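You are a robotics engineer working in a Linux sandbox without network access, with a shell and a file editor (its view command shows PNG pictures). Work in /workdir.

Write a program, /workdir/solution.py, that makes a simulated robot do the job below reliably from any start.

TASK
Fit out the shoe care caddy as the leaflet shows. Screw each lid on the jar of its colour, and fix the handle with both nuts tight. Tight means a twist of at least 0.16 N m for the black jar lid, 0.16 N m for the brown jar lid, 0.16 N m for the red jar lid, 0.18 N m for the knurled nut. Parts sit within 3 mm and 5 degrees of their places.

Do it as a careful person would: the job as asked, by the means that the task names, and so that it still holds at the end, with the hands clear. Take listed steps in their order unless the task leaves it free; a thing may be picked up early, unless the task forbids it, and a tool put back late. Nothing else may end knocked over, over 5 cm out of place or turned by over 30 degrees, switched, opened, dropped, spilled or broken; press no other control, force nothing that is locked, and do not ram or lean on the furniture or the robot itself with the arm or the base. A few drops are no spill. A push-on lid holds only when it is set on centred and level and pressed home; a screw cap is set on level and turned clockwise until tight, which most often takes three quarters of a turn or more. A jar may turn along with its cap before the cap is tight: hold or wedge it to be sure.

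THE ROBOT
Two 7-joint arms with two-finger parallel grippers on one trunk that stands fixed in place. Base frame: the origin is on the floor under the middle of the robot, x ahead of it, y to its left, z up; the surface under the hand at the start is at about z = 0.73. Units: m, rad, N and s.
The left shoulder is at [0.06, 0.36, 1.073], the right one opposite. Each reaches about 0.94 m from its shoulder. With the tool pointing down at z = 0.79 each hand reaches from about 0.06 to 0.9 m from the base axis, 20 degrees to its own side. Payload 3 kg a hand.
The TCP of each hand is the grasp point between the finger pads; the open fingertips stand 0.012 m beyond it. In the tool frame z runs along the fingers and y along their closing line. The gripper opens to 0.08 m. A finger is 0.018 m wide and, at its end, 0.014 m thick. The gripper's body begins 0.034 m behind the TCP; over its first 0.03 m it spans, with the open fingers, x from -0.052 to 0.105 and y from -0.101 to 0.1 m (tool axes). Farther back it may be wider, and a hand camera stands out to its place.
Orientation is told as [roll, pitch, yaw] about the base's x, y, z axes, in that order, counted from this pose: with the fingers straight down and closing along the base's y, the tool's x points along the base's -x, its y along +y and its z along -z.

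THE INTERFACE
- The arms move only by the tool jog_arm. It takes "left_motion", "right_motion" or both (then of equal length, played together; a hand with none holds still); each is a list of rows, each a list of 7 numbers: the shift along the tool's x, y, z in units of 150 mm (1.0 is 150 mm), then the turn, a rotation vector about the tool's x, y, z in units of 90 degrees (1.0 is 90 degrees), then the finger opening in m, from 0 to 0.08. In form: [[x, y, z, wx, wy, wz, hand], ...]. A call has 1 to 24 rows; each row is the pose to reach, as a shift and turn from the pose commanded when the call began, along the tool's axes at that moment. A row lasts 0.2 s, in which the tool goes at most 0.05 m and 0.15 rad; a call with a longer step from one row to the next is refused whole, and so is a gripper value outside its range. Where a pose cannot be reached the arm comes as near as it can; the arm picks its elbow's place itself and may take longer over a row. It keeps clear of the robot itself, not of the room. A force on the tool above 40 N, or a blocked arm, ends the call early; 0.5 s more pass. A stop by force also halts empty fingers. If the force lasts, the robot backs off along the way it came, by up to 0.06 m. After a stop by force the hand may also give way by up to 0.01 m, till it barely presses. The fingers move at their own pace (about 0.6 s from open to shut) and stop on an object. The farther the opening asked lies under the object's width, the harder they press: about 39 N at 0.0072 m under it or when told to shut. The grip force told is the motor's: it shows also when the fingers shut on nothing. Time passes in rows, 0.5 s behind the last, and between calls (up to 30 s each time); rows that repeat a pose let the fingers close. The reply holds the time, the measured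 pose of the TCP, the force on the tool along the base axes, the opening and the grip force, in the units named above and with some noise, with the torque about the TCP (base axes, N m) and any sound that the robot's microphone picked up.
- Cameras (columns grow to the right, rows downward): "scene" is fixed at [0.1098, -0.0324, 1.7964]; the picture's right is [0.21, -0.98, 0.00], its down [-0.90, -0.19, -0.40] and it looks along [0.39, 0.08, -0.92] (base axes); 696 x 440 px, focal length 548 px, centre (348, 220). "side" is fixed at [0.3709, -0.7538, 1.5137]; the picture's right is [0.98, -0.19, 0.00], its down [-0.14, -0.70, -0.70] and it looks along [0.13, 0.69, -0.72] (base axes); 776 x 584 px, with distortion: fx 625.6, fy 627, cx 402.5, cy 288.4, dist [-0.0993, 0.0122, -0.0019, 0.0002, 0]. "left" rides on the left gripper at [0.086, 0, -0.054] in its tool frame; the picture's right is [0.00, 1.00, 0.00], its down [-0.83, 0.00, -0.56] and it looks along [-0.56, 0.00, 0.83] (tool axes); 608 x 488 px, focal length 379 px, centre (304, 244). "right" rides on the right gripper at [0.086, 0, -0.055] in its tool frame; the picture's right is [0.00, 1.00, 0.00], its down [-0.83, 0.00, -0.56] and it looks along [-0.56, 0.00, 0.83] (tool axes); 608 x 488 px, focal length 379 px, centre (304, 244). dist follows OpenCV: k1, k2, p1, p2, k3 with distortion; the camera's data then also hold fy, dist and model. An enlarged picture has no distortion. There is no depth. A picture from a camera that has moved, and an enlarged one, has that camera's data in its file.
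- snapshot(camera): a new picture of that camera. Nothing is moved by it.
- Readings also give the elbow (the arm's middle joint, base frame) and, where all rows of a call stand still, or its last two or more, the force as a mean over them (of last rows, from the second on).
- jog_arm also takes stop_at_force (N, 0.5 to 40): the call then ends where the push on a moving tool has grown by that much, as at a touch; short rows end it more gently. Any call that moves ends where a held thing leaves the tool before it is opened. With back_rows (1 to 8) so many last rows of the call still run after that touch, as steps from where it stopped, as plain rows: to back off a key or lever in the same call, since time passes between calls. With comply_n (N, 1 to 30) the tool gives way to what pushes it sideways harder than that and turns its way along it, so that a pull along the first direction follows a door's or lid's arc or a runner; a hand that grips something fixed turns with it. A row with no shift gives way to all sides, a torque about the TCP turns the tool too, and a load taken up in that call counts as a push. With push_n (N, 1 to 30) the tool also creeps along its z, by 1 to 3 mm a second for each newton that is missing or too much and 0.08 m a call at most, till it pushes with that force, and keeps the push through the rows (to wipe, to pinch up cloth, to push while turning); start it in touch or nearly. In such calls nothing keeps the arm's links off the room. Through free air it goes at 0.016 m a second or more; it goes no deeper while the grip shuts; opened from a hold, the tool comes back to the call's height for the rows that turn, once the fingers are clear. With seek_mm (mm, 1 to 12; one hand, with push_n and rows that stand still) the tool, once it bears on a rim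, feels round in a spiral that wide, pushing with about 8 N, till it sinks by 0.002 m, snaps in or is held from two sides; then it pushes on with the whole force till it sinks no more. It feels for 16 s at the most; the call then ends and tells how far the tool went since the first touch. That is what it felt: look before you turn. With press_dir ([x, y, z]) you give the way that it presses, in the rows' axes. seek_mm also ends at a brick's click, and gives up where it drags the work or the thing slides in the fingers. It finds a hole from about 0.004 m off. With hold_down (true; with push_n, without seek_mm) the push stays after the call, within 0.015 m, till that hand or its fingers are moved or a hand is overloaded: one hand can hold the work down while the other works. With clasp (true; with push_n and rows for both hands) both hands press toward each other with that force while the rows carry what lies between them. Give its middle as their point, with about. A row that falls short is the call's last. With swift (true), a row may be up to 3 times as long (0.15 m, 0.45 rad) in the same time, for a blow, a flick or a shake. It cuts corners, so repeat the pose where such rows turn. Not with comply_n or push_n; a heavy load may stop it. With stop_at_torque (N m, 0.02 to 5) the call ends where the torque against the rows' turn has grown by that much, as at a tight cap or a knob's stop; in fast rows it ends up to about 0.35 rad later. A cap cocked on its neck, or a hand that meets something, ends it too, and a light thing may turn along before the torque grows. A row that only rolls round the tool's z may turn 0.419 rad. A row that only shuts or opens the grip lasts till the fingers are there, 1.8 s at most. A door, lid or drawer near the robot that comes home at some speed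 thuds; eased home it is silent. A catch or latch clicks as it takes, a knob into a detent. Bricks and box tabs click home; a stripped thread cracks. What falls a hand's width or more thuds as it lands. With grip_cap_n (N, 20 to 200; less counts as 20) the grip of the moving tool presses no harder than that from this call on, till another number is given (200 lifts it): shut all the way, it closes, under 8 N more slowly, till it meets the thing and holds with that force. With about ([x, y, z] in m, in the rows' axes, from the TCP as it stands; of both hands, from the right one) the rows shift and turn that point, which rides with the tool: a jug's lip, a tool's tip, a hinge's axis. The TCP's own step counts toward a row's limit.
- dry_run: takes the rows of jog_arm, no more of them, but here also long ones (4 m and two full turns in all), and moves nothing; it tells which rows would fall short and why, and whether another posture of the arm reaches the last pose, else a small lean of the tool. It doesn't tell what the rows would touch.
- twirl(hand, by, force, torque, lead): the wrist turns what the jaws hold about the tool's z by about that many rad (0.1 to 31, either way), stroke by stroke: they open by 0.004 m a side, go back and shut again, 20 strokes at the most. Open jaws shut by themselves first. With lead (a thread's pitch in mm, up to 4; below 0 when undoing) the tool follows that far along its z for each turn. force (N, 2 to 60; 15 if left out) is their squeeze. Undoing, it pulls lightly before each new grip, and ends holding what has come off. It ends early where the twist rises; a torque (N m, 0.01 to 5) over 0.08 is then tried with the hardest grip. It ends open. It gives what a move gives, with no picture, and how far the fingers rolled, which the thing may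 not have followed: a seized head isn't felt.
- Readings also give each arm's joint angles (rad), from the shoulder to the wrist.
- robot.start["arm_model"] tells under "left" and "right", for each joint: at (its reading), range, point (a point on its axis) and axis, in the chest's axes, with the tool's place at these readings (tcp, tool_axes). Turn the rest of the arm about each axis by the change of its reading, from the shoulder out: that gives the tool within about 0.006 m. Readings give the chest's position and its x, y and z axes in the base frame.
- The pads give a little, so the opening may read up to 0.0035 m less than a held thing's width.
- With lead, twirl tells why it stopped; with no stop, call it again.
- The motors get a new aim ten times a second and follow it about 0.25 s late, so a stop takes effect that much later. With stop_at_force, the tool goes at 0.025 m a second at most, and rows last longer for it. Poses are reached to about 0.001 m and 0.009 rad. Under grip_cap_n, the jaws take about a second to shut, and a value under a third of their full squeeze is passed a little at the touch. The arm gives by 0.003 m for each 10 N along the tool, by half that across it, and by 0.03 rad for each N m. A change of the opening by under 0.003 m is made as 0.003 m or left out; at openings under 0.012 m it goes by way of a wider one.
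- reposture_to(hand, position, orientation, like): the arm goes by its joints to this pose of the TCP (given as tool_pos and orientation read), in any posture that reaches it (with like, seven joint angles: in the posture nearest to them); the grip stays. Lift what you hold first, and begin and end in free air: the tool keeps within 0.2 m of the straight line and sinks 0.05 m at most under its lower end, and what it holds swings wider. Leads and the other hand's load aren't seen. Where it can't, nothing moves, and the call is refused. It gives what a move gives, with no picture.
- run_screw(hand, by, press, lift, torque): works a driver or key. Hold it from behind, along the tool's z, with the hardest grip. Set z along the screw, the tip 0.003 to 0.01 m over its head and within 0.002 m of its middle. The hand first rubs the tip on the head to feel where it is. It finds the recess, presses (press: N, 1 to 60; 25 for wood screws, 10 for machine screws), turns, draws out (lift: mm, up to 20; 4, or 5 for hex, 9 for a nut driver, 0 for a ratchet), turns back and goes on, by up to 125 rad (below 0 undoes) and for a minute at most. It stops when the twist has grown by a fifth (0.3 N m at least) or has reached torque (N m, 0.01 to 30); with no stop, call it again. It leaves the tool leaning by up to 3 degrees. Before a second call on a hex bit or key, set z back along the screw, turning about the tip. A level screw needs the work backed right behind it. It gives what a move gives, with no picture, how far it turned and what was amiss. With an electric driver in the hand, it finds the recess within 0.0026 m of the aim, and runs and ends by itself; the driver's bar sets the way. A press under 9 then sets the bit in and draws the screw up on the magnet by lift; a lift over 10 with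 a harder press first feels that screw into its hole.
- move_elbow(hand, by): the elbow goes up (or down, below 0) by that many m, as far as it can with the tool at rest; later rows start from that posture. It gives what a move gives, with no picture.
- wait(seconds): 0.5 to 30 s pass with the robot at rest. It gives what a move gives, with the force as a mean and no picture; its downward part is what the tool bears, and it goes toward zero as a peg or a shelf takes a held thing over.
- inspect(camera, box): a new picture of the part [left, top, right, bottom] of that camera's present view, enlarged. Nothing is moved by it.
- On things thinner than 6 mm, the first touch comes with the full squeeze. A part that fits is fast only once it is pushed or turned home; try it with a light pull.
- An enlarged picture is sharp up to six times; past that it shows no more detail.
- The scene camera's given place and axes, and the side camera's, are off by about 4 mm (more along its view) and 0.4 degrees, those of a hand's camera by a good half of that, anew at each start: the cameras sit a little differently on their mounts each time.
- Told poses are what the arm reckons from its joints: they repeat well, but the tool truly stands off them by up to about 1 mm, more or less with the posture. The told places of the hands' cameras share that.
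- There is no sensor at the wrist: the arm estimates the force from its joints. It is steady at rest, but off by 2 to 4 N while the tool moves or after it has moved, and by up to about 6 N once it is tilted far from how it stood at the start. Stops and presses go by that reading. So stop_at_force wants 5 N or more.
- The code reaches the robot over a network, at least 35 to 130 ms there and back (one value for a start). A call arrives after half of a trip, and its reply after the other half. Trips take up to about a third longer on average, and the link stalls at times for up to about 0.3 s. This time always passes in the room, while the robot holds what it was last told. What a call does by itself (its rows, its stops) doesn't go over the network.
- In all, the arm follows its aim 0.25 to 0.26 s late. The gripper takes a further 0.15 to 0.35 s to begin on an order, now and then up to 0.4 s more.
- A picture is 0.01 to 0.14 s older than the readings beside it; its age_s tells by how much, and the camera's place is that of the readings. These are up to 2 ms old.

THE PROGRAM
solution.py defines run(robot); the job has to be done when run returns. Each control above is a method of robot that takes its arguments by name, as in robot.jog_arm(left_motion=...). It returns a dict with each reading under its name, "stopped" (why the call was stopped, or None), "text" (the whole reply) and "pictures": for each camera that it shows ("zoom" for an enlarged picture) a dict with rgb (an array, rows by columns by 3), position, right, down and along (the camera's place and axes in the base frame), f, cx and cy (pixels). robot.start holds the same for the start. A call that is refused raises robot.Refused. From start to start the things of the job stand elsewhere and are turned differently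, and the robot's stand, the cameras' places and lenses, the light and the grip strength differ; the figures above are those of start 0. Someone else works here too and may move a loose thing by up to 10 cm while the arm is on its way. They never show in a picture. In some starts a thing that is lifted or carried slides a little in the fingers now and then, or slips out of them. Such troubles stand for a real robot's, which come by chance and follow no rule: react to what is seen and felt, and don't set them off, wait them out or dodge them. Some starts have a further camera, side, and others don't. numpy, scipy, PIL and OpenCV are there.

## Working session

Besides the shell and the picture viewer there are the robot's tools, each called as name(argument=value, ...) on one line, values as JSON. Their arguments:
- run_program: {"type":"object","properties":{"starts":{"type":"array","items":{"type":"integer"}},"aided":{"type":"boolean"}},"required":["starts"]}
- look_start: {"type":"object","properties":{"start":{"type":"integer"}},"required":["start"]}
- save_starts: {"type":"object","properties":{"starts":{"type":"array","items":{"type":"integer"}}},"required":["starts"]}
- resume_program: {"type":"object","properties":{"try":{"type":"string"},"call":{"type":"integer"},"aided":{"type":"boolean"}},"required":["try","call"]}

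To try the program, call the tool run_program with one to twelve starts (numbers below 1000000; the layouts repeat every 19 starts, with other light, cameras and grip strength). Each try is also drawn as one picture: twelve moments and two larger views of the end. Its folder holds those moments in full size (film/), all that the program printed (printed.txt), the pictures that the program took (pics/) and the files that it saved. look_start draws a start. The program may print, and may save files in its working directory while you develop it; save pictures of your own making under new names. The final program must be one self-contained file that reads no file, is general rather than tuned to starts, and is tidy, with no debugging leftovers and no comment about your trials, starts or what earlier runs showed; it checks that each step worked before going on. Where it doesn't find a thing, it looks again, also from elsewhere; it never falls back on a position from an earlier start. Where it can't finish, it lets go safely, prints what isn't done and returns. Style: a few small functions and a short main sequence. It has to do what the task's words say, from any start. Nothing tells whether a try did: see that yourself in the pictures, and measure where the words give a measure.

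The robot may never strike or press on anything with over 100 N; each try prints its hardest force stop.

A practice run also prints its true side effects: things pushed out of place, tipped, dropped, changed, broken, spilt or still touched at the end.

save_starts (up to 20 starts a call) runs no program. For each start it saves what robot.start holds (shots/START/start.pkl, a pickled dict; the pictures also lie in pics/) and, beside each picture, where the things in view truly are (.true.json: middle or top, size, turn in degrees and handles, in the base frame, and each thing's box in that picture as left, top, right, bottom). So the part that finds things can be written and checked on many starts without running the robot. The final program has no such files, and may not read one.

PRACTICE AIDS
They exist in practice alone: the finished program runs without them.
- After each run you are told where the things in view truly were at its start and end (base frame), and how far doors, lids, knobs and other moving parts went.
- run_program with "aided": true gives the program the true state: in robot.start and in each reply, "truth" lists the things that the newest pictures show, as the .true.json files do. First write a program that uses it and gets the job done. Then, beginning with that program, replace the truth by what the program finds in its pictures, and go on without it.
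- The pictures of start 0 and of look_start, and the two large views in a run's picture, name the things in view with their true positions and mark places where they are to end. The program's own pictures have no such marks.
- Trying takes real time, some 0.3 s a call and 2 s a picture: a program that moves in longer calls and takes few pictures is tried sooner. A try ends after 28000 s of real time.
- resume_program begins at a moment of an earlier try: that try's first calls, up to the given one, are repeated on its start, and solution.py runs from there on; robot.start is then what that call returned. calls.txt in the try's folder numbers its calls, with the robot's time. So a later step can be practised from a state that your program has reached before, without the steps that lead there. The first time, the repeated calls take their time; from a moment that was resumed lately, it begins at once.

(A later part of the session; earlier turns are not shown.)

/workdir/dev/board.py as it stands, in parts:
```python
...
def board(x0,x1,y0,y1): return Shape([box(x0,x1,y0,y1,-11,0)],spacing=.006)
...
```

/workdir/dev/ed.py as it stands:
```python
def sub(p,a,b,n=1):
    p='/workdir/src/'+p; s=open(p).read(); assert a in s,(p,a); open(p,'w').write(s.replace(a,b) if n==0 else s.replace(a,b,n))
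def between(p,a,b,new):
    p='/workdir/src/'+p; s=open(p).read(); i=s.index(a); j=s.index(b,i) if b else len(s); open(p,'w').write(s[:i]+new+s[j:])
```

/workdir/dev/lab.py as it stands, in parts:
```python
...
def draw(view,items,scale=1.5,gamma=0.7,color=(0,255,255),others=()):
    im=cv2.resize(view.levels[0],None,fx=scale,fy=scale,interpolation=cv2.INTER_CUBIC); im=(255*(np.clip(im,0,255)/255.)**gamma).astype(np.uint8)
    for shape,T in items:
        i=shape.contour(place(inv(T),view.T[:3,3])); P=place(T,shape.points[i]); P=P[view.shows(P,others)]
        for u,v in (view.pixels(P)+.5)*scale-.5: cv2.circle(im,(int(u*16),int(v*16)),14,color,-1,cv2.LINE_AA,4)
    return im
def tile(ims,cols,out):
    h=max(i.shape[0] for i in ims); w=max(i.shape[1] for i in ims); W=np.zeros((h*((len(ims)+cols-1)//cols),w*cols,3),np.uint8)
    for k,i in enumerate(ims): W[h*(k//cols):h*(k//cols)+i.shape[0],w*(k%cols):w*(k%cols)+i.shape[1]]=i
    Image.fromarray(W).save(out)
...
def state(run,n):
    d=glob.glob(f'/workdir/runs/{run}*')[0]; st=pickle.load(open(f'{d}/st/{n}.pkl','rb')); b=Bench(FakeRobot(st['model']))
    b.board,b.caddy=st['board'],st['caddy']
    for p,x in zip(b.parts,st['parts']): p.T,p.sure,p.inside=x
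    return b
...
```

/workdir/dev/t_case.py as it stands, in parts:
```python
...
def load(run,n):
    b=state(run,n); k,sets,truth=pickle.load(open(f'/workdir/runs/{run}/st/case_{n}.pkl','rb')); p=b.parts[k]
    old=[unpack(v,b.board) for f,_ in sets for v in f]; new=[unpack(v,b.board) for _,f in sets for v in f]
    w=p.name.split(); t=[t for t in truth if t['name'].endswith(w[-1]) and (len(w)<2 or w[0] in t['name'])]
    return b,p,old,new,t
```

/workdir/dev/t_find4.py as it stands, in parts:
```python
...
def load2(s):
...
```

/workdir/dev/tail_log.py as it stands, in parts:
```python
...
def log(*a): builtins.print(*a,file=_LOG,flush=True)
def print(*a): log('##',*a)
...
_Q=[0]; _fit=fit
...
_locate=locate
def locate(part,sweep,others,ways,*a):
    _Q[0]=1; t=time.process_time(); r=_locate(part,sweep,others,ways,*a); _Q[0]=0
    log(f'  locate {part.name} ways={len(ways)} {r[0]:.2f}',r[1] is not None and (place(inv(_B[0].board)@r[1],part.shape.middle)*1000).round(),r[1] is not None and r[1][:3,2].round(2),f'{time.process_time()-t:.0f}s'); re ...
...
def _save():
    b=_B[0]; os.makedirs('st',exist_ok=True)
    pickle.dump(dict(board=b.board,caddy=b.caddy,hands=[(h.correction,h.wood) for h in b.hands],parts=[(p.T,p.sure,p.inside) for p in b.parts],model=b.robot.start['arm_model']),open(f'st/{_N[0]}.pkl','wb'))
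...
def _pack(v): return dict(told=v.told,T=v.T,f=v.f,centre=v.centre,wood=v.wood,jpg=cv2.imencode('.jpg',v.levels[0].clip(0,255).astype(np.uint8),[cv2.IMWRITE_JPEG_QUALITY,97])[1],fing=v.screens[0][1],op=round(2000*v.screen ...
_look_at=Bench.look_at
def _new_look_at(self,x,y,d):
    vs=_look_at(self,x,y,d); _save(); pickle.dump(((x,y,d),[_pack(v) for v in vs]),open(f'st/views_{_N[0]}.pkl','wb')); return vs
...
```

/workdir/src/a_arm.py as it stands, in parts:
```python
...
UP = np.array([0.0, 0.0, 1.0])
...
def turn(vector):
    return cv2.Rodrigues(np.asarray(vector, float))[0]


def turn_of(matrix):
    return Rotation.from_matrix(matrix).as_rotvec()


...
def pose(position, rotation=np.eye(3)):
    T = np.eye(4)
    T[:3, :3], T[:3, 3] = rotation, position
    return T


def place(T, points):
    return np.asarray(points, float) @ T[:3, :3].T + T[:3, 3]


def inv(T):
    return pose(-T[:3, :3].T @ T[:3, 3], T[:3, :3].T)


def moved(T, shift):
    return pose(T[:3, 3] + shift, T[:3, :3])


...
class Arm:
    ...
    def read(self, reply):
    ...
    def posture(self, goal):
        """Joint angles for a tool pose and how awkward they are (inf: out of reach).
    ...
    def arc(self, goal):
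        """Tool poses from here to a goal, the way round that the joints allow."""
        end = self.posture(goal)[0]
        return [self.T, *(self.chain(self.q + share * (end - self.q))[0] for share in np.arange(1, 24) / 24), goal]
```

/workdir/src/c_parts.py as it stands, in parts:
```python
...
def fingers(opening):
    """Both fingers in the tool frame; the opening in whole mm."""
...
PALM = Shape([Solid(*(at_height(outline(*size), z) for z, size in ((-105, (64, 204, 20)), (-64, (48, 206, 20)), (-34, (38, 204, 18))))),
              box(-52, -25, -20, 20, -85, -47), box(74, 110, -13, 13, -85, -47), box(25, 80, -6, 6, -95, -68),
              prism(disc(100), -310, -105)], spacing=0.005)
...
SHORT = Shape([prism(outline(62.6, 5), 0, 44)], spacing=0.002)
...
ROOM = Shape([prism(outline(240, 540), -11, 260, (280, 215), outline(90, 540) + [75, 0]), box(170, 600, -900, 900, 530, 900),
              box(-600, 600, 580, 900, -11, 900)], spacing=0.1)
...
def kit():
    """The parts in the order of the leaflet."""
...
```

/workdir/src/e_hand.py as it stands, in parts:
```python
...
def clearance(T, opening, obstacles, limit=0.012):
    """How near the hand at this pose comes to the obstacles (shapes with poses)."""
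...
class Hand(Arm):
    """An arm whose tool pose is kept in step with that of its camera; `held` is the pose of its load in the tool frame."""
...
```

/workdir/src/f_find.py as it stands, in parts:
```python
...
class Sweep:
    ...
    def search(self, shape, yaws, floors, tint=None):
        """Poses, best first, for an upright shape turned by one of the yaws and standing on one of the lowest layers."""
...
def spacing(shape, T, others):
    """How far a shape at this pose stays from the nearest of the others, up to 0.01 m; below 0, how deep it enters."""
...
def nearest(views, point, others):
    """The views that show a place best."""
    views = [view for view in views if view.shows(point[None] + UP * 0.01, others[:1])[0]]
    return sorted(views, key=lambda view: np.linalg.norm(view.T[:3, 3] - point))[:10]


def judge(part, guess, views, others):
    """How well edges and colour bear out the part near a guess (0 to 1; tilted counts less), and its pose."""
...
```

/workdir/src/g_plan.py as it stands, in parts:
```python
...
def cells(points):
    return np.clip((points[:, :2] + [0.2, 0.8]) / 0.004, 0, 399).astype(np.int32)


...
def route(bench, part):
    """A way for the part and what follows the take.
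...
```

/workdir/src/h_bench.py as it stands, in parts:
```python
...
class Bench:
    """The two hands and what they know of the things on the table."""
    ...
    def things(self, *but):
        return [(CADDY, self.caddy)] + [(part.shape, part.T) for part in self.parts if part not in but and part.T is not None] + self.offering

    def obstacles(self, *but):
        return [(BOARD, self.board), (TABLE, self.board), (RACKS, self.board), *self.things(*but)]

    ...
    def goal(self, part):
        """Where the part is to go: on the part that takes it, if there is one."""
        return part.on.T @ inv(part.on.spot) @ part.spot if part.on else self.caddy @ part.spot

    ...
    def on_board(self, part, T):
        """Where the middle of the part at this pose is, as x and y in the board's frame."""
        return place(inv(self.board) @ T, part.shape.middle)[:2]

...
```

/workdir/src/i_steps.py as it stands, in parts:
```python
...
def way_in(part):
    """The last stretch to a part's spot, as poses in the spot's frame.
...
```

```bash
cd /workdir; cat dev/tail_log.py; echo ------; cat dev/tail_drop.py; echo -----; cat dev/tail_data.py; echo ----; cat dev/drop.txt; echo ---; cat dev/lab.py; echo ---; cat dev/t_fall.py; echo; cat dev/ed.py
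```

```text
# ---- dev logging
import pickle, time, os, traceback, builtins
np.set_printoptions(precision=4,suppress=True,linewidth=220)
_LOG=open('log.txt','w'); _B=[None]; _N=[0]
def log(*a): builtins.print(*a,file=_LOG,flush=True)
def print(*a): log('##',*a)
def err(A,B): return np.r_[(A[:3,3]-B[:3,3])*1000,turn_of(A[:3,:3]@B[:3,:3].T)*1000].round(1)
_NAMES={id(v):k for k,v in list(globals().items()) if isinstance(v,Shape)}
_Q=[0]; _fit=fit
def fit(shape,guess,views,reach,*a,**k):
    T,sh=_fit(shape,guess,views,reach,*a,**k)
    if not _Q[0]: log(f'   fit {_NAMES[id(shape)]} n={len(views)} r={reach*1000:.0f} share={sh:.2f}',err(T,guess))
    return T,sh
_locate=locate
def locate(part,sweep,others,ways,*a):
    _Q[0]=1; t=time.process_time(); r=_locate(part,sweep,others,ways,*a); _Q[0]=0
    log(f'  locate {part.name} ways={len(ways)} {r[0]:.2f}',r[1] is not None and (place(inv(_B[0].board)@r[1],part.shape.middle)*1000).round(),r[1] is not None and r[1][:3,2].round(2),f'{time.process_time()-t:.0f}s'); return r
_route=route
def route(bench,part):
    t=time.process_time(); w,d=_route(bench,part); Z=pose(bench.board[:3,3],DOWN)
    log(f'== {part.name} {w.hand and w.hand.side} {d} cost={w.cost:.1f}',*([f'hold={w.hold.cost:.2f} w={w.hold.width} take',err(w.take,Z).round(),'put',w.put is not None and err(w.put,Z).round()] if w.hand else []),f'{time.process_time()-t:.0f}s'); return w,d
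class _Robot:
    def __init__(s,r): s.r=r; s.start=r.start; s.Refused=r.Refused
    def __getattr__(s,k):
        def call(**a):
            _N[0]+=1
            try: r=getattr(s.r,k)(**a)
            except s.Refused as e: log('  REFUSED',k,e); raise
            if k=='snapshot': log(f' #{_N[0]} look {a["camera"]}'); return r
            h=a.get('hand') or ('left' if 'left_motion' in a else 'right'); opts={x:y for x,y in a.items() if x in('push_n','stop_at_force','by','seek_mm')}
            snd=[l for l in r['text'].split('\n') if l.startswith(('sound','heard','micro'))]
            log(f' #{_N[0]} {k[:5]} {h[0]} t={r["clock"]:.0f}',(np.array(r[h+'_tool_pos'])*1000).round(1),np.round(r[h+'_orientation'],2),'F',np.round(r[h+'_force']).astype(int),*(['Tz',r[h+'_wrist_torque'][2]] if 'stop_at_torque' in a or k=='twirl' else []),f'op={r[h+"_opening"]*1000:.1f}',opts or '',(r['stopped'] or '')[:110],*snd)
            return r
        return call
_init=Bench.__init__
def _newinit(self,robot): _init(self,robot); _B[0]=self; self.reviewed=False
Bench.__init__=_newinit
def _save():
    b=_B[0]; os.makedirs('st',exist_ok=True)
    pickle.dump(dict(board=b.board,caddy=b.caddy,hands=[(h.correction,h.wood) for h in b.hands],parts=[(p.T,p.sure,p.inside) for p in b.parts],model=b.robot.start['arm_model']),open(f'st/{_N[0]}.pkl','wb'))
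_fit_in=fit_in
def fit_in(bench,part):
    if part.inside and RESUME and not bench.reviewed: return
    _save(); log(f'STATE {_N[0]} {part.name}'); _fit_in(bench,part)
RESUME=open('/workdir/dev/resume.txt').read().strip() if os.path.exists('/workdir/dev/resume.txt') else ''
_run=run
def run(robot):
    t=time.time()
    if RESUME:
        st=pickle.load(open(f'/workdir/runs/{RESUME}','rb')); robot.start.setdefault('arm_model',st['model']); _N[0]=int(os.path.basename(RESUME)[:-4])
        def survey(b):
            b.board,b.caddy=st['board'],st['caddy']
            for h,(c,w) in zip(b.hands,st['hands']): h.correction,h.wood=c,w; h.jaws=min(round(h.opening,3),.08)
            for p,x in zip(b.parts,st['parts']): p.T,p.sure,p.inside=x
        Bench.survey=survey
    try: _run(_Robot(robot))
    except Exception: log(traceback.format_exc()); builtins.print(traceback.format_exc()[-600:])
    _LOG.close(); L=[l[3:].strip() for l in open('log.txt') if l.startswith('##')]
    builtins.print(f'{time.time()-t:.0f}s;',' | '.join(l.replace(' mm and ','/').replace(' degrees off its place','')[:90] for l in L))
_gaze=gaze
def gaze(b,h,p):
    r=_gaze(b,h,p); log(f'   height {r*1000:.1f}'); return r

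def _pack(v): return dict(told=v.told,T=v.T,f=v.f,centre=v.centre,wood=v.wood,jpg=cv2.imencode('.jpg',v.levels[0].clip(0,255).astype(np.uint8),[cv2.IMWRITE_JPEG_QUALITY,97])[1],fing=v.screens[0][1],op=round(2000*v.screens[0][0].solids[0].corners[:,1].max()/-1))
_look_at=Bench.look_at
def _new_look_at(self,x,y,d):
    vs=_look_at(self,x,y,d); _save(); pickle.dump(((x,y,d),[_pack(v) for v in vs]),open(f'st/views_{_N[0]}.pkl','wb')); return vs
Bench.look_at=_new_look_at
_cal=Bench.calibrate
def _new_cal(self,hand):
    vs=_cal(self,hand); os.makedirs('st',exist_ok=True); pickle.dump((None,[_pack(v) for v in vs]),open(f'st/views_{_N[0]}.pkl','wb')); return vs
Bench.calibrate=_new_cal
_nudge=nudge
def nudge(b,p):
    s,w=b.miss(p); print('nudge',(s*1000).round(1),np.degrees(w).round(1)); _nudge(b,p)
_review=Bench.review
def _new_review(self):
    log('REVIEW'); _review(self); self.reviewed=True
    for p in self.parts:
        if p.inside: log('   review',p.name,(self.miss(p)[0]*1000).round(1),np.degrees(self.miss(p)[1]).round(1))
Bench.review=_new_review
------


# ---- dev: let go of parts in mid-carry, to practise the recovery
CFG=eval(open('/workdir/dev/drop.txt').read())
class Skip(Exception): pass
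_RNG=[None]; _DROPPED=collections.Counter(); _TRUTH=[[]]
_call=_Robot.__getattr__
def _getattr(s,k):
    f=_call(s,k)
    def call(**a):
        r=f(**a)
        if r.get('truth'): _TRUTH[0]=r['truth']
        return r
    return call
_Robot.__getattr__=_getattr
_insert=insert
def insert(bench,hand,part,put):
    k=bench.parts.index(part)
    if _RNG[0] is None: _RNG[0]=np.random.default_rng(int(1e6*abs(bench.board[0,3])+CFG.get('seed',0)))
    if _DROPPED[k]<CFG['drop'].count(k):
        _DROPPED[k]+=1
        facing=min(part.turns,key=lambda S:np.linalg.norm((bench.goal(part)@S-put@hand.held)[:3,:3]))
        goal=bench.goal(part)@way_in(part)[0]@facing@inv(hand.held); path=[hand.T]+arch(bench,hand,part,goal)+[goal]
        L=np.r_[0,np.cumsum([np.linalg.norm((a-b)[:3,3])+.05*np.linalg.norm((a-b)[:3,:3]) for a,b in zip(path,path[1:])])]
        u=_RNG[0].uniform(*CFG.get('span',(.1,1)))*L[-1]; i=int(np.searchsorted(L,u)); f=(u-L[i-1])/(L[i]-L[i-1])
        end=moved(path[i-1],(path[i]-path[i-1])[:3,3]*f)@pose([0,0,0],turn(_RNG[0].normal(0,CFG.get('wobble',.08),3)*(u>.03)))
        hand.jog(path[1:i]+[end],rest=1); hand.jog(hand.T,min(hand.opening+.006,.08),rest=3); hand.jog(hand.T,0.0,rest=2)
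        part.T=hand.T@hand.held
        raise Trouble(f'DROP {part.name} at {(place(inv(bench.board)@part.T,part.shape.middle)*1000).round()}')
    return _insert(bench,hand,part,put)
_search=Bench.search
def _new_search(self,part):
    try: _search(self,part)
    except Trouble as e:
        if 'not to be seen' in str(e): raise Skip(e)
        raise
    finally:
        word=part.name.split()[-1]
        log('   truth',[(t['name'],(place(inv(self.board),t['centre'])*1000).round().tolist()) for t in _TRUTH[0] if t['name'].endswith(word) and 'centre' in t])
    m=place(part.T,part.shape.middle); d=min([np.linalg.norm(m-t['centre']) for t in _TRUTH[0] if t['name'].endswith(word) and 'centre' in t]+[9.999])
    print(f'found {(place(inv(self.board),m)*1000).round()} z{part.T[:3,2].round(1)} err {d*1000:.0f}')
Bench.search=_new_search
_route2=route; _NONE=collections.Counter()
def route(bench,part):
    w,step=_route2(bench,part)
    if step!='insert': print(step,w.hand and w.hand.side,w.hold and w.hold.width)
    if not w.hand:
        _NONE[id(part)]+=1
        if _NONE[id(part)]>1: raise Skip('no route')
    return w,step
_fit_in2=fit_in
def fit_in(bench,part):
    k=bench.parts.index(part)
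    if k>CFG['last']: raise Trouble('end of practice')
    if k in CFG.get('omit',()): return
    try: _fit_in2(bench,part)
    except (Skip,Trouble) as e:
        print('SKIP',part.name,e); back_off(bench,part)
        if part.shape in (LONG,BLOCK,HANDLE): raise Trouble('needed')
-----


# ---- dev: after each drop, repeat the survey's views and save them
_ST=[]
_round=Hand.look_round
def _new_round(self,*a):
    vs=_round(self,*a)
    if len(_ST)<4: _ST.append([self,a[0],[v.told@inv(MOUNT) for v in vs],[_pack(v) for v in vs]])
    return vs
Hand.look_round=_new_round
def _data_search(self,part):
    if not _DROPPED[self.parts.index(part)]: return _new_search(self,part)
    m=place(part.T,part.shape.middle); hand=self.left if place(inv(self.board),m)[1]>0.02 else self.right; out=[]; truth={}
    self.use(hand)
    for st in _ST:
        if st[0] is hand:
            vs=[]
            for T in st[2]:
                hand.travel(T,0.08 if hand.jaws<.08 else None); vs.append(_pack(hand.look()))
                truth.update({(t['name'],tuple(t['centre'])):t for t in _TRUTH[0] if 'centre' in t})
            out.append((st[3],vs)); st[3]=vs
    _save(); pickle.dump((self.parts.index(part),out,list(truth.values())),open(f'st/case_{_N[0]}.pkl','wb'))
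    part.T=self.goal(part) if part.shape in (JAR,BLOCK) and False else None
    raise Skip('data')
Bench.search=_data_search
Bench.goal=lambda self,part: self.caddy@part.spot
Bench.review=lambda self:None
def fit_in(bench,part):
    k=bench.parts.index(part)
    if _RNG[0] is None:
        _RNG[0]=np.random.default_rng(int(1e6*abs(bench.board[0,3])))
        if bench.board[1,3]>CFG['split']: CFG['drop']=[j for j in CFG['drop'] if j not in (0,1,4)]
    if part.T is None: return
    try: _fit_in2(bench,part)
    except (Skip,Trouble) as e:
        bench.shoved=False; back_off(bench,part)
----
dict(drop=list(range(19)),last=19,split=-0.03,span=(.25,1))
---
import glob, json, pickle, os, sys, time
from PIL import Image
for _f in sorted(glob.glob('/workdir/src/*.py')): exec(compile(open(_f).read(),_f,'exec'))
np.set_printoptions(precision=4,suppress=True,linewidth=170)
def loadpic(path):
    path=path[:-4] if path.endswith('.png') else path
    c=json.load(open(path+'.json')); c['rgb']=np.array(Image.open(path+'.png').convert('RGB')); return c
def survey(s):
    d=glob.glob(f'/workdir/runs/0*_start{s}/survey.pkl')
    if not d: return None
    log=pickle.load(open(d[0],'rb'))
    for l in log: l[2]['rgb']=cv2.imdecode(l[2]['rgb'],1)
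    return log
def draw(view,items,scale=1.5,gamma=0.7,color=(0,255,255),others=()):
    im=cv2.resize(view.levels[0],None,fx=scale,fy=scale,interpolation=cv2.INTER_CUBIC); im=(255*(np.clip(im,0,255)/255.)**gamma).astype(np.uint8)
    for shape,T in items:
        i=shape.contour(place(inv(T),view.T[:3,3])); P=place(T,shape.points[i]); P=P[view.shows(P,others)]
        for u,v in (view.pixels(P)+.5)*scale-.5: cv2.circle(im,(int(u*16),int(v*16)),14,color,-1,cv2.LINE_AA,4)
    return im
def tile(ims,cols,out):
    h=max(i.shape[0] for i in ims); w=max(i.shape[1] for i in ims); W=np.zeros((h*((len(ims)+cols-1)//cols),w*cols,3),np.uint8)
    for k,i in enumerate(ims): W[h*(k//cols):h*(k//cols)+i.shape[0],w*(k%cols):w*(k%cols)+i.shape[1]]=i
    Image.fromarray(W).save(out)
def calibrated(s):
    """views of a survey with corrections, caddy pose, truth"""
    f=f'/workdir/dev/cache_{s}.pkl'; log=survey(s)
    if not log: return None
    if not os.path.exists(f):
        ld=[t for t in log[0][-1] if t['name']=='long divider'][0]['centre']; out={}
        for side in ('right','left'):
            vs=[View(l[2],screens=[(fingers(80),l[3])]) for l in log if l[0]==side and l[1]=='caddy']
            T,sh=fit(CADDY,pose([ld[0]+.127,ld[1],.741]),vs,.003,(.01,.01,.004,.004,.004,.03),mount=(.002,.004)); assert sh>.75
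            out[side]=(inv(vs[0].told)@vs[0].T,T)
        pickle.dump(out,open(f,'wb'))
    out=pickle.load(open(f,'rb')); vs=[]
    for l in log:
        v=View(l[2],out[l[0]][0],[(fingers(80),l[3])]); v.side,v.tag=l[0],l[1]; vs.append(v)
    return vs,out['right'][1],log[0][-1]
def unpack(d,board):
    v=View.__new__(View); v.told,v.T,v.f,v.centre,v.wood=d['told'],d['T'],d['f'],d['centre'],d['wood']
    im=cv2.imdecode(d['jpg'],1).astype(np.float32); v.levels=[im]; v.size=np.array(im.shape[1::-1]); v.former=None
    v.screens=[(fingers(abs(d['op'])),d['fing']),(RACKS,board)]; return v
class FakeRobot:
    def __init__(s,model):
        s.start=pickle.load(open('/workdir/shots/0/start.pkl','rb')); s.start['arm_model']=model
def state(run,n):
    d=glob.glob(f'/workdir/runs/{run}*')[0]; st=pickle.load(open(f'{d}/st/{n}.pkl','rb')); b=Bench(FakeRobot(st['model']))
    b.board,b.caddy=st['board'],st['caddy']
    for p,x in zip(b.parts,st['parts']): p.T,p.sure,p.inside=x
    return b
def viewsets(run,board):
    d=glob.glob(f'/workdir/runs/{run}*')[0]; out={}
    for f in sorted(glob.glob(d+'/st/views_*.pkl'),key=lambda f:int(f.split('_')[-1][:-4])):
        at,vs=pickle.load(open(f,'rb')); out[int(f.split('_')[-1][:-4])]=(at,[unpack(v,board) for v in vs])
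    return out
---
from lab import *
def lay(b,p,x,y,R,z=0): p.T=b.board@pose([x,y,z])@resting(p.shape,R); p.sure=True; p.inside=False
def show(tag,b,p):
    t=time.time(); w,step=route(b,p); s=f'{tag}: {step} {time.time()-t:.0f}s'
    if w.hand:
        s+=f' {w.hand.side} cost={w.cost:.1f} width={w.hold.width} lean={np.degrees(np.arccos(-w.take[2,2])):.0f} tipz={(place(w.take,[0,0,TIP])[2]-b.board[2,3])*1000:.1f}'
        if step=='stand': s+=f' putlean={np.degrees(np.arccos(-w.put[2,2])):.0f}'
        if step=='pass':
            t=time.time(); other=[h for h in b.hands if h is not w.hand][0]; o,T=handover(b,p,w.hand,inv(w.hold.T),w.hold.width,endings(b,p,other))
            s+=f' -> {o.cost:.1f} giver z {T[:3,2].round(2)} taker z {o.take[:3,2].round(2)} room {clearance(o.take,o.hold.gape,body(T,w.hold.width+.007))*1000:.0f} {time.time()-t:.0f}s'
    else: t=time.time(); r=roomier(b,p); s+=f' drag {None if r is None else (r*1000).round()} {time.time()-t:.0f}s'
    print(s,flush=True)
RX,RY,RZ=(lambda a:turn([np.radians(a),0,0])),(lambda a:turn([0,np.radians(a),0])),(lambda a:turn([0,0,np.radians(a)]))
if __name__=='__main__':
  if sys.argv[1]=='a':
    b=state('028_start44',123); p=b.parts[2]
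    for tag,a in dict(board=(-.12,0,RZ(20)@RX(90)),board2=(-.11,-.15,RZ(70)@RX(90)),caddy=(-.031,-.02,RZ(90)@RX(90),.008),caddyend=(-.031,-.09,RZ(90)@RX(90),.008),lean=(-.04,-.05,RZ(90)@RX(50),.008),back=(.035,-.04,RZ(90)@RX(90),.008),end=(-.12,0,RZ(20)@RY(90))).items():
        lay(b,p,*a); show('short '+tag,b,p)
    b=state('028_start44',70); p=b.parts[0]
    for tag,a in dict(board=(-.11,0,RY(90),.013),caddy=(-.025,0,RY(90),.008),caddy2=(-.025,0,RY(-90),.008),lean=(-.045,0,RY(-50),.008),top=(0,0,RZ(40)@RY(90),.04)).items():
        lay(b,p,*a); show('long '+tag,b,p)
  else:
    b=state('028_start44',191); p=b.parts[5]
    for tag,a in dict(side=(-.12,0,RZ(20)@RX(90)),side2=(-.12,.0,RZ(110)@RX(90)),upside=(-.12,0,RX(180))).items():
        lay(b,p,*a); show('jar '+tag,b,p)
    b=state('028_start44',538); p=b.parts[8]
    lay(b,p,-.12,0,RX(180)); show('lid upside',b,p)
    b=state('028_start44',1027); p=b.parts[14]
    lay(b,p,-.12,0,RZ(30)@RX(85)); show('dauber lying',b,p)
    b=state('028_start44',1189); p=b.parts[18]
    lay(b,p,-.12,0,RX(180)); show('nut upside',b,p)
    for a in (0,90,180,270): lay(b,p,-.232,.306,RZ(a)@RY(-47),-.011); show(f'nut tilted {a}',b,p)
    b=state('028_start44',945); p=b.parts[11]
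    lay(b,p,-.125,0,RY(90)); show('brush side',b,p)

def sub(p,a,b,n=1):
    p='/workdir/src/'+p; s=open(p).read(); assert a in s,(p,a); open(p,'w').write(s.replace(a,b) if n==0 else s.replace(a,b,n))
def between(p,a,b,new):
    p='/workdir/src/'+p; s=open(p).read(); i=s.index(a); j=s.index(b,i) if b else len(s); open(p,'w').write(s[:i]+new+s[j:])
```

```bash
cd /workdir/dev; export PYTHONPATH=.:$PYTHONPATH OMP_NUM_THREADS=1; cat > /tmp/e1.py <<'EOF'
from ed import *
between('g_plan.py','def cells(points)','def free_spots','''def cells(points):
    return np.clip((points[:, :2] + [0.2, 0.8]) / 0.002, 0, 799).astype(np.int32)


def relief(bench, part):
    """Maps of how high things stand, each wider than the last; a loose thing is allowed for everywhere."""
    heights = np.zeros((800, 800), np.float32)
    solids = [place(T, solid.corners) for shape, T in bench.things(part) for solid in shape.solids]
    for corners in sorted(solids, key=lambda corners: corners[:, 2].max()):
        cv2.fillConvexPoly(heights, cv2.convexHull(cells(corners)[:, ::-1].copy()), corners[:, 2].max())
    return [cv2.dilate(np.maximum(heights, bench.board[2, 3] + 0.046), np.ones((size, size))) for size in range(1, 14, 2)]


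def arch(bench, hand, part, goal):
    """Tool poses that take the held part to above a tool pose: low, so round tall things rather than over them."""
    maps, direct = relief(bench, part), hand.arc(goal)
    points = np.vstack([place(hand.held, part.shape.cloud), fingers(round(hand.opening * 1000)).cloud, PALM.cloud])

    def lowest(T):
        cloud, heights = place(T, points), maps[min(int(np.linalg.norm((T - goal)[:2, 3]) / 0.008), 6)]
        return T[2, 3] + 0.012 + np.max(heights[tuple(cells(cloud).T)] - cloud[:, 2])

    bulge, paths = np.minimum(2.5 * np.sin(np.linspace(0, np.pi, len(direct))), 1), []
    for aside, twist in itertools.product((0, -0.03, -0.06, -0.09, -0.12, 0.05), (0, 0.3, -0.3)):
        path = [pose(T[:3, 3] + aside * share * bench.board[:3, 0], turn(UP * twist * share) @ T[:3, :3]) for T, share in zip(direct, bulge)]
        need = [lowest(T) for T in path]
        need[0], need[-1] = max(need[0], hand.T[2, 3]), max(need[-1], goal[2, 3])
        need = [min(max(need[:k + 2]), max(need[max(k - 1, 0):])) for k in range(len(path))]
        outside = np.mean([max(-0.14 - bench.on_board(part, T @ hand.held)[0], 0) for T in path])
        paths.append((max(need) + np.mean(need) + 0.4 * abs(aside) + 0.05 * abs(twist) + 2 * outside,
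                      [moved(T, UP * (height - T[2, 3])) for T, height in zip(path, need)]))
    return next(path for _, path in sorted(paths, key=first) if path is paths[0][1]
                or all(hand.posture(T)[1] < 1.5 and clearance(T, 0.08, [(ROOM, bench.board)]) > 0 for T in path[3:-3:3]))


''')
EOF
python3 /tmp/e1.py; ls /workdir/runs | tail -30; ls /workdir/runs/029_start57/st | tr '\n' ' '; ls /tmp/*.py
```

```text
016_start0
017_start0
018_start0
019_start0
020_start0
021_start23
022_start20
022_start26
022_start29
022_start30
022_start31
022_start32
022_start37
023_start30
024_start38
024_start40
025_start38
025_start40
026_start38
027_start38
028_start41
028_start42
028_start43
028_start44
029_start57
029_start58
030_start59
030_start60
031_start76
031_start77
121.pkl 145.pkl 169.pkl 187.pkl 211.pkl 235.pkl 260.pkl 361.pkl 37.pkl 470.pkl 529.pkl 556.pkl 580.pkl 604.pkl 628.pkl 652.pkl 691.pkl 70.pkl 715.pkl 778.pkl 793.pkl 97.pkl views_187.pkl views_22.pkl views_37.pkl views_55.pkl views_691.pkl views_70.pkl views_793.pkl /tmp/e.py
/tmp/e1.py
/tmp/e2.py
/tmp/e3.py
/tmp/e4.py
/tmp/t.py
/tmp/t1.py
```

```bash
cd /workdir/dev; export PYTHONPATH=.:$PYTHONPATH OMP_NUM_THREADS=1; cat > t_arch.py <<'EOF'
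from lab import *
run=sys.argv[1]
L=[l.split(None,2) for l in open(glob.glob(f'/workdir/runs/{run}*')[0]+'/log.txt') if l.startswith('STATE')]
for k,(_,n,name) in enumerate(L[:19]):
    b=state(run,int(n)); p=next(q for q in b.parts if q.name==name.strip() and not q.inside)
    if not p.sure: print(p.name,'unsure'); continue
    w,step=route(b,p)
    if step!='insert': print(p.name,step); continue
    h=w.hand; h.T=w.take; h.q=h.posture(w.take)[0]; h.held=inv(w.hold.T); h.opening=w.hold.width
    facing=min(p.turns,key=lambda S:np.linalg.norm((b.goal(p)@S-w.put@h.held)[:3,:3]))
    goal=b.goal(p)@way_in(p)[0]@facing@inv(h.held)
    t=time.time(); path=arch(b,h,p,goal); t=time.time()-t
    P=np.array([np.r_[b.on_board(p,T@h.held),place(T@h.held,p.shape.cloud)[:,2].min()-b.board[2,3]] for T in path+[goal]])*1000
    fine=[pose(A[:3,3]*(1-s)+B[:3,3]*s,turn(s*turn_of(B[:3,:3]@A[:3,:3].T))@A[:3,:3]) for A,B in zip(path,path[1:]+[goal]) for s in (0,.33,.67)]
    gaps=[min(clearance(T,h.opening,b.obstacles(p)),spacing(p.shape,T@h.held,b.obstacles(p))) for T in fine]
    print(f'{p.name:14s} {h.side[0]} {t:.1f}s from {P[0,:2].round()} xmin {P[:,0].min():.0f} z',P[::3,2].round(),f'last {P[-2,2]:.0f} max {P[:,2].max():.0f} gap {min(gaps)*1000:.1f}@{np.argmin(gaps)}/{len(gaps)} goalgap {min(clearance(goal,h.opening,b.obstacles(p)),spacing(p.shape,goal@h.held,b.obstacles(p)))*1000:.1f}',flush=True)
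EOF
(python3 t_arch.py 029_start57 > /tmp/a1.txt 2>&1 &  python3 t_arch.py 028_start42 > /tmp/a2.txt 2>&1; wait); cat /tmp/a1.txt /tmp/a2.txt
```

```text
long divider   r 0.2s from [-127.   -0.] xmin -139 z [58. 58. 58. 58. 58. 58. 58. 58. 58.] last 58 max 58 gap 3.9@72/75 goalgap 3.9
short divider  r 0.2s from [ -98. -247.] xmin -105 z [58. 58. 65. 87. 59. 59. 59. 59. 59.] last 59 max 87 gap 7.6@71/75 goalgap 7.7
short divider  r 0.2s from [ -98. -290.] xmin -107 z [58. 58. 58. 65. 87. 87. 59. 59. 59.] last 59 max 87 gap 7.8@72/75 goalgap 7.8
short divider  r 0.2s from [ -96. -207.] xmin -113 z [58. 58. 65. 65. 65. 64. 59. 59. 59.] last 59 max 65 gap 7.9@72/75 goalgap 7.9
black jar unsure
brown jar      l 0.2s from [-40. 356.] xmin -113 z [58. 58. 58. 58. 69. 69. 69. 70. 68.] last 68 max 70 gap 8.8@74/75 goalgap 6.6
red jar        l 0.2s from [-192.  408.] xmin -201 z [58. 58. 58. 58. 58. 68. 70. 70. 70.] last 70 max 70 gap 9.9@74/75 goalgap 6.1
black lid      l 0.2s from [ 88. 248.] xmin -128 z [ 58.  58.  64.  64.  77. 101. 101. 101. 101.] last 101 max 101 gap 5.5@74/75 goalgap 5.5
brown lid      l 0.2s from [-28. 245.] xmin -142 z [58. 58. 58. 58. 58. 58. 58. 63. 75.] last 75 max 75 gap 10.0@0/75 goalgap 10.0
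red lid        l 0.2s from [-144.  241.] xmin -176 z [58. 58. 58. 58. 58. 65. 73. 73. 75.] last 75 max 75 gap 10.0@0/75 goalgap 10.0
sponge         r 0.2s from [ 155. -292.] xmin -30 z [ 58.  58.  58.  58.  58.  70.  92. 154. 154.] last 154 max 154 gap 4.1@74/75 goalgap 4.1
brush          r 0.2s from [  20. -382.] xmin 20 z [58. 58. 58. 58. 61. 73. 73. 74. 87.] last 87 max 87 gap 6.3@74/75 goalgap 5.8
dauber block   r 0.2s from [ -13. -246.] xmin -13 z [58. 58. 71. 71. 65. 65. 65. 65. 65.] last 65 max 72 gap 3.1@74/75 goalgap 3.1
black dauber   r 0.1s from [-181. -226.] xmin -181 z [58. 58. 68. 86. 73. 73. 65. 64. 64.] last 64 max 86 gap 10.0@0/75 goalgap 10.0
brown dauber   r 0.2s from [-181. -281.] xmin -181 z [58. 58. 58. 58. 87. 73. 73. 72. 64.] last 64 max 87 gap 10.0@0/75 goalgap 10.0
red dauber     r 0.2s from [-182. -336.] xmin -182 z [58. 58. 58. 58. 87. 87. 65. 65. 65.] last 65 max 87 gap 10.0@0/75 goalgap 10.0
handle         r 0.1s from [-183.   -0.] xmin -183 z [ 58.  58.  58.  61.  72.  86. 129. 153. 162.] last 162 max 162 gap 10.0@0/75 goalgap 10.0
nut stand
nut unsure
long divider   l 0.2s from [-127.   -0.] xmin -139 z [ 58.  58.  58.  58.  58.  58.  87. 130. 130.] last 130 max 130 gap 5.6@68/75 goalgap 3.9
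short divider  l 0.2s from [ -95. -206.] xmin -105 z [58. 66. 65. 65. 60. 60. 60. 60. 60.] last 60 max 66 gap 8.1@73/75 goalgap 8.1
short divider  r 0.2s from [ -94. -248.] xmin -107 z [58. 58. 58. 65. 87. 60. 60. 60. 60.] last 60 max 87 gap 8.0@71/75 goalgap 8.0
short divider  r 0.2s from [ -94. -290.] xmin -108 z [58. 58. 58. 58. 58. 86. 86. 59. 59.] last 59 max 86 gap 8.0@74/75 goalgap 8.0
black jar      l 0.2s from [130. 368.] xmin -114 z [58. 58. 59. 59. 60. 61. 69. 70. 84.] last 84 max 84 gap 5.2@74/75 goalgap 4.7
brown jar      l 0.2s from [-43. 378.] xmin -114 z [58. 58. 58. 58. 58. 67. 67. 70. 68.] last 68 max 70 gap 8.9@74/75 goalgap 6.4
red jar        l 0.2s from [-210.  312.] xmin -210 z [58. 58. 58. 58. 58. 70. 70. 70. 70.] last 70 max 70 gap 9.8@74/75 goalgap 6.5
black lid      l 0.2s from [ 83. 233.] xmin -128 z [ 58.  63.  63. 100. 101. 101. 101.  77.  75.] last 75 max 101 gap 4.7@72/75 goalgap 4.7
brown lid      l 0.2s from [-26. 203.] xmin -143 z [63. 64. 64. 64. 64. 64. 64. 64. 76.] last 76 max 76 gap 10.0@0/75 goalgap 10.0
red lid        l 0.2s from [-146.  227.] xmin -179 z [58. 58. 58. 58. 76. 77. 75. 75. 75.] last 75 max 77 gap 10.0@0/75 goalgap 10.0
sponge         r 0.1s from [147. -42.] xmin -30 z [58. 58. 58. 58. 58. 64. 73. 73. 64.] last 64 max 73 gap 4.1@74/75 goalgap 4.1
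brush          r 0.2s from [ 124. -353.] xmin 36 z [58. 59. 59. 59. 61. 62. 63. 64. 64.] last 64 max 64 gap 5.8@72/75 goalgap 5.8
dauber block   r 0.2s from [  -9. -246.] xmin -9 z [58. 58. 72. 72. 62. 62. 62. 62. 62.] last 62 max 72 gap 3.1@72/75 goalgap 3.1
black dauber   l 0.1s from [-179. -224.] xmin -179 z [58. 58. 58. 67. 72. 72. 72. 64. 64.] last 64 max 72 gap 10.0@0/75 goalgap 10.0
brown dauber   l 0.2s from [-179. -280.] xmin -179 z [58. 58. 58. 58. 68. 73. 73. 73. 65.] last 65 max 73 gap 10.0@0/75 goalgap 10.0
red dauber     r 0.2s from [-179. -335.] xmin -184 z [58. 58. 58. 58. 68. 73. 73. 73. 65.] last 65 max 73 gap 10.0@0/75 goalgap 10.0
handle         r 0.1s from [-183.   -0.] xmin -183 z [ 58.  58.  58.  58.  72.  87. 130. 153. 162.] last 162 max 162 gap 10.0@0/75 goalgap 10.0
nut            l 0.1s from [-210.  192.] xmin -210 z [ 58.  58.  58.  90.  90.  90. 139. 148. 163.] last 163 max 163 gap 8.5@64/75 goalgap 10.0
nut            l 0.1s from [-180.  373.] xmin -180 z [ 58.  58.  58. 108. 160. 160. 160. 160. 164.] last 164 max 164 gap 10.0@0/75 goalgap 10.0
```

```bash
cd /workdir/dev; export PYTHONPATH=.:$PYTHONPATH OMP_NUM_THREADS=1; cat > /tmp/e1.py <<'EOF'
from ed import *
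sub('g_plan.py','(0, -0.03, -0.06, -0.09, -0.12, 0.05), (0, 0.3, -0.3)','(0, -0.03, -0.06, -0.09, -0.12, 0.05, 0.1), (0, 0.3, -0.3)')
sub('g_plan.py','hand.posture(T)[1] < 1.5 and','hand.posture(T)[1] < 2 and')
p='/workdir/dev/tail_log.py'; s=open(p).read()
s=s.replace('''def locate(part,sweep,others,ways,*a):
    _Q[0]=1; t=time.process_time(); r=_locate(part,sweep,others,ways,*a); _Q[0]=0
    log(f'  locate {part.name} ways={len(ways)} {r[0]:.2f}',''','''def locate(part,sweep,others):
    _Q[0]+=1; t=time.process_time(); r=_locate(part,sweep,others); _Q[0]-=1
    log(f'  locate {part.name} {r[0]:.2f}',''')
s=s.replace('''def _new_look_at(self,x,y,d):
    vs=_look_at(self,x,y,d);''','''def _new_look_at(self,x,y,d,hand=None):
    vs=_look_at(self,x,y,d,hand);''')
s+='''_again=Hand.look_again
def _new_again(self):
    vs=_again(self); _save(); pickle.dump(('again',[_pack(v) for v in vs]),open(f'st/views_{_N[0]}.pkl','wb')); return vs
Hand.look_again=_new_again
_spot=Bench.spot
def _new_spot(self,part,views,guess,reach,*but):
    _Q[0]+=1; t=time.process_time(); r=_spot(self,part,views,guess,reach,*but); _Q[0]-=1
    log(f'  spot {part.name} guess',(self.on_board(part,guess)*1000).round(),f'reach {reach:.2f} but',[p.name for p in but],f'-> {r[0]:.2f}',(place(inv(self.board)@r[1],part.shape.middle)*1000).round(),(self.board[:3,:3].T@r[1][:3,:3])[2].round(2),f'{time.process_time()-t:.0f}s'); return r
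Bench.spot=_new_spot
_strayed=Bench.strayed
def _new_strayed(self,*a):
    _Q[0]+=1; r=_strayed(self,*a); _Q[0]-=1; return r
Bench.strayed=_new_strayed
_arch=arch
def arch(b,h,p,goal):
    path=_arch(b,h,p,goal); log('   arch z',np.array([place(T@h.held,p.shape.cloud)[:,2].min()-b.board[2,3] for T in path[::4]]).round(3)*1000); return path
'''
open(p,'w').write(s)
EOF
python3 /tmp/e1.py; cat t_surv.py; cat t_spot.py; cat t_case.py
```

```text
from t_find4 import *
class R: pass
for s in map(int,sys.argv[1:]):
    vs,C,truth=load2(s); t=time.time(); b=Bench.__new__(Bench); b.parts=kit(); b.board=b.caddy=C; sweep=b.sweep(vs); out=[]
    for p in sorted(b.parts,key=lambda p:-p.shape.radius):
        t0=time.time(); share,T=locate(p,sweep,b.things(p))
        if T is None: out.append(p.name+' NONE'); continue
        p.T=T if share>.4 else None
        d=[np.linalg.norm(place(T,p.shape.middle)-x['centre']) for x in truth if tname(p)(x['name'])]
        out.append(''.join(w[:2] for w in p.name.split())+f" {share*100:.0f}"+('?' if not d else '' if min(d)<.004 else f'({min(d)*1000:.0f})')+(f't{np.degrees(np.arccos(T[2,2])):.0f}' if T[2,2]<.99 else '')+('FLIP' if p.shape is LONG and T[0,0]<0 else '')+(f'[{time.time()-t0:.0f}s]' if time.time()-t0>4 else ''))
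    print(s,round(time.time()-t),'; '.join(out),flush=True)
    pickle.dump((C,[p.T for p in b.parts]),open(f'/tmp/found_{s}.pkl','wb'))
from t_case import *
Bench.goal=lambda self,part: self.caddy@part.spot
C=cases()
for i in map(int,sys.argv[1:]):
    b,p,old,new,t=load(*C[i]); t0=time.time()
    for v,o in zip(new,old): v.former=o
    b.track(new,p); st=b.strayed(p,new); s,T=b.spot(p,new,p.T,1.0,*st)
    e=min([(np.linalg.norm(place(T,p.shape.middle)-x['centre']),x['tilt']) for x in t]+[(.999,-1)])
    print(i,p.name,f'{time.time()-t0:.0f}s score {s:.2f} err {e[0]*1000:.0f} tilt {np.degrees(tilt(T)):.0f}/{e[1]}',[q.name for q in st],flush=True)
from lab import *
def cases():
    out=[]
    for run in ('031_start76','031_start77'):
        out+=[(run,n) for n in sorted(int(f.split('_')[-1][:-4]) for f in glob.glob(f'/workdir/runs/{run}/st/case_*.pkl'))]
    return out
def load(run,n):
    b=state(run,n); k,sets,truth=pickle.load(open(f'/workdir/runs/{run}/st/case_{n}.pkl','rb')); p=b.parts[k]
    old=[unpack(v,b.board) for f,_ in sets for v in f]; new=[unpack(v,b.board) for _,f in sets for v in f]
    w=p.name.split(); t=[t for t in truth if t['name'].endswith(w[-1]) and (len(w)<2 or w[0] in t['name'])]
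    return b,p,old,new,t
```

```bash
cd /workdir/dev; export PYTHONPATH=.:$PYTHONPATH OMP_NUM_THREADS=1; (timeout 560 python3 t_surv.py 20 23 26 29 30 31 32 37 > /tmp/a1.txt 2>&1 & (timeout 200 python3 t_spot.py 2 19 20 21; timeout 350 python3 t_fall.py b) > /tmp/a2.txt 2>&1; wait); cat /tmp/a1.txt /tmp/a2.txt
```

```text
Traceback (most recent call last):
  File "/workdir/dev/t_surv.py", line 6, in <module>
    t0=time.time(); share,T=locate(p,sweep,b.things(p))
                                           ~~~~~~~~^^^
  File "/workdir/src/h_bench.py", line 15, in things
    return [(CADDY, self.caddy)] + [(part.shape, part.T) for part in self.parts if part not in but and part.T is not None] + self.offering
                                                                                                                             ^^^^^^^^^^^^^
AttributeError: 'Bench' object has no attribute 'offering'
2 brown jar 41s score 0.57 err 2 tilt 51/49 []
19 black jar 38s score 0.50 err 8 tilt 102/90 ['nut']
20 brown jar 40s score 0.72 err 1 tilt 90/90 ['red lid', 'nut']
21 red jar 34s score 0.63 err 2 tilt 90/90 ['red lid', 'nut']
jar side: stand 4s left cost=7.6 width=0.055 lean=47 tipz=26.4 putlean=45
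jar side2: pass 69s right cost=5.1 width=0.055 lean=0 tipz=17.5 -> 3.3 giver z [ 0.    0.71 -0.71] taker z [-0.   -0.71 -0.71] room 12 8s
jar upside: pass 163s right cost=6.1 width=0.055 lean=0 tipz=28.1 -> 4.4 giver z [0. 1. 0.] taker z [ 0. -1. -0.] room 12 13s
lid upside: pass 71s right cost=6.4 width=0.055 lean=0 tipz=2.0 -> 4.4 giver z [0. 1. 0.] taker z [ 0. -1. -0.] room 12 12s
```

```bash
cd /workdir/dev; export PYTHONPATH=.:$PYTHONPATH OMP_NUM_THREADS=1; sed -i 's/b.parts=kit(); b.board/b.parts=kit(); b.offering=[]; b.board/' t_surv.py; python3 - <<'EOF'
s=open('t_fall.py').read()
s=s.replace("""  else:
    b=state('028_start44',191)""","""  elif sys.argv[1]=='b':
    b=state('028_start44',191)""").replace("""    b=state('028_start44',1027)""","""  else:
    b=state('028_start44',1027)""")
open('t_fall.py','w').write(s)
EOF
(timeout 560 python3 t_surv.py 20 23 26 29 30 31 32 37 > /tmp/a1.txt 2>&1 & (timeout 560 python3 t_fall.py c) > /tmp/a2.txt 2>&1; wait); cat /tmp/a1.txt /tmp/a2.txt
```

```text
20 84 ha 76[11s]; lodi 67[32s]; br 79; dabl 81; blda 73[15s]; brda 74; reda 74; sp 58t17[10s]; shdi 69; shdi 74; shdi 78; blja 68t18; brja 79; reja 78; blli 82; brli 84; reli 87?; nu 76?; nu 49?t30[7s]
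23 113 ha 74[9s]; lodi 65[32s]; br 70[13s]; dabl 72; blda 67[17s]; brda 65[5s]; reda 69; sp 55[8s]; shdi 70; shdi 75; shdi 67(672)t27[21s]; blja 75t14; brja 80; reja 80; blli 83; brli 81; reli 82?; nu 74?; nu 69?
26 62 ha 79[11s]; lodi 76[14s]; br 88; dabl 83; blda 69[16s]; brda 69; reda 76; sp 71; shdi 74; shdi 77; shdi 78; blja 80; brja 81; reja 83; blli 69t14; brli 81; reli 71?t21[8s]; nu 77?; nu 66?[4s]
29 58 ha 83[11s]; lodi 78[15s]; br 90; dabl 86; blda 78[16s]; brda 79; reda 75; sp 66t15[7s]; shdi 78; shdi 75; shdi 79; blja 75t16; brja 79; reja 82; blli 82; brli 83; reli 85?; nu 75?; nu 74?
30 74 ha 85[12s]; lodi 84[35s]; br 87; dabl 85; blda 74[16s]; brda 78; reda 74; sp 66t11[5s]; shdi 77; shdi 76; shdi 80; blja 77; brja 80; reja 83; blli 82t14; brli 87; reli 85?; nu 76?; nu 76?
31 59 ha 94[10s]; lodi 87[15s]; br 88; dabl 88; blda 82[15s]; brda 83; reda 78; sp 66t13[4s]; shdi 80; shdi 80; shdi 83; blja 82t18; brja 84; reja 86; blli 87; brli 89; reli 90?; nu 83?; nu 45?[6s]
32 58 ha 86[11s]; lodi 76[13s]; br 89; dabl 84; blda 77[15s]; brda 78; reda 77; sp 62[7s]; shdi 75; shdi 79; shdi 85; blja 78t16; brja 80; reja 85; blli 80; brli 81; reli 82?; nu 70?; nu 68?
dauber lying: pass 32s right cost=6.8 width=0.012 lean=18 tipz=9.3 -> 4.3 giver z [ 0.    0.68 -0.73] taker z [-0.   -0.68 -0.73] room 8 7s
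nut upside: pass 88s left cost=6.5 width=0.025 lean=0 tipz=1.1 -> 4.5 giver z [ 0. -1.  0.] taker z [ 0.  1. -0.] room 10 9s
nut tilted 0: stand 89s left cost=5.9 width=0.025 lean=11 tipz=-0.3 putlean=45
nut tilted 90: stand 41s left cost=5.7 width=0.025 lean=47 tipz=6.1 putlean=0
nut tilted 180: stand 52s left cost=4.4 width=0.025 lean=32 tipz=-3.1 putlean=15
nut tilted 270: stand 44s left cost=5.5 width=0.025 lean=47 tipz=6.1 putlean=0
brush side: pass 13s right cost=7.6 width=0.045 lean=0 tipz=19.2 -> 5.4 giver z [-0.22  0.71 -0.67] taker z [-0.22 -0.71 -0.67] room 8 1s
```

```bash
cd /workdir/dev; export PYTHONPATH=.:$PYTHONPATH OMP_NUM_THREADS=1; cat > /tmp/t.py <<'EOF'
from t_find4 import *
vs,C,truth=load2(23); _,Ts=pickle.load(open('/tmp/found_23.pkl','rb'))
b=Bench.__new__(Bench); b.parts=kit(); b.offering=[]; b.board=b.caddy=C
for p,T in zip(b.parts,Ts): p.T=T
for p in b.parts[1:4]: print((b.on_board(p,p.T)*1000).round(), p.T[2,3])
for t in truth:
    if 'short' in t['name']: print(t['name'],(place(inv(C),t['centre'])*1000).round())
p=b.parts[3]; bad=p.T
sweep=b.sweep(vs); others=b.things(p)
yaws = np.linspace(0, 2 * np.pi / p.sides, int(np.ceil(2 * np.pi * p.shape.radius / 0.008 / p.sides)), endpoint=False)
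G=[T for T in sweep.search(p.shape,yaws,3,None)]
for k,T in enumerate(G[:150]):
    xy=(b.on_board(p,T)*1000).round()
    if abs(xy[0]+95)<30 and -320<xy[1]<-180: print(k,xy,round((T[2,3]-C[2,3])*1000),f'{spacing(p.shape,T,others)*1000:.0f}',f'{judge(p,T,vs,others)[0]:.2f}')
ims=[draw(v,[(SHORT,bad)],1) for v in nearest(vs,bad[:3,3],others)[:2]]+[draw(v,[(SHORT,q.T) for q in b.parts[1:3]],1) for v in nearest(vs,b.parts[1].T[:3,3],others)[:2]]
tile(ims,2,'/tmp/p.png')
EOF
python3 /tmp/t.py
```

```text
[ -95. -249.] 0.7415624003174517
[ -95. -291.] 0.7407398211665899
[236. 379.] 0.7445113468856713
short divider [ -95. -206.   23.]
short divider [ -95. -248.   23.]
short divider [ -95. -290.   23.]
7 [ -94. -207.] 0 10 0.64
8 [ -94. -249.] 0 -10 0.00
15 [ -94. -291.] 0 -10 0.00
```

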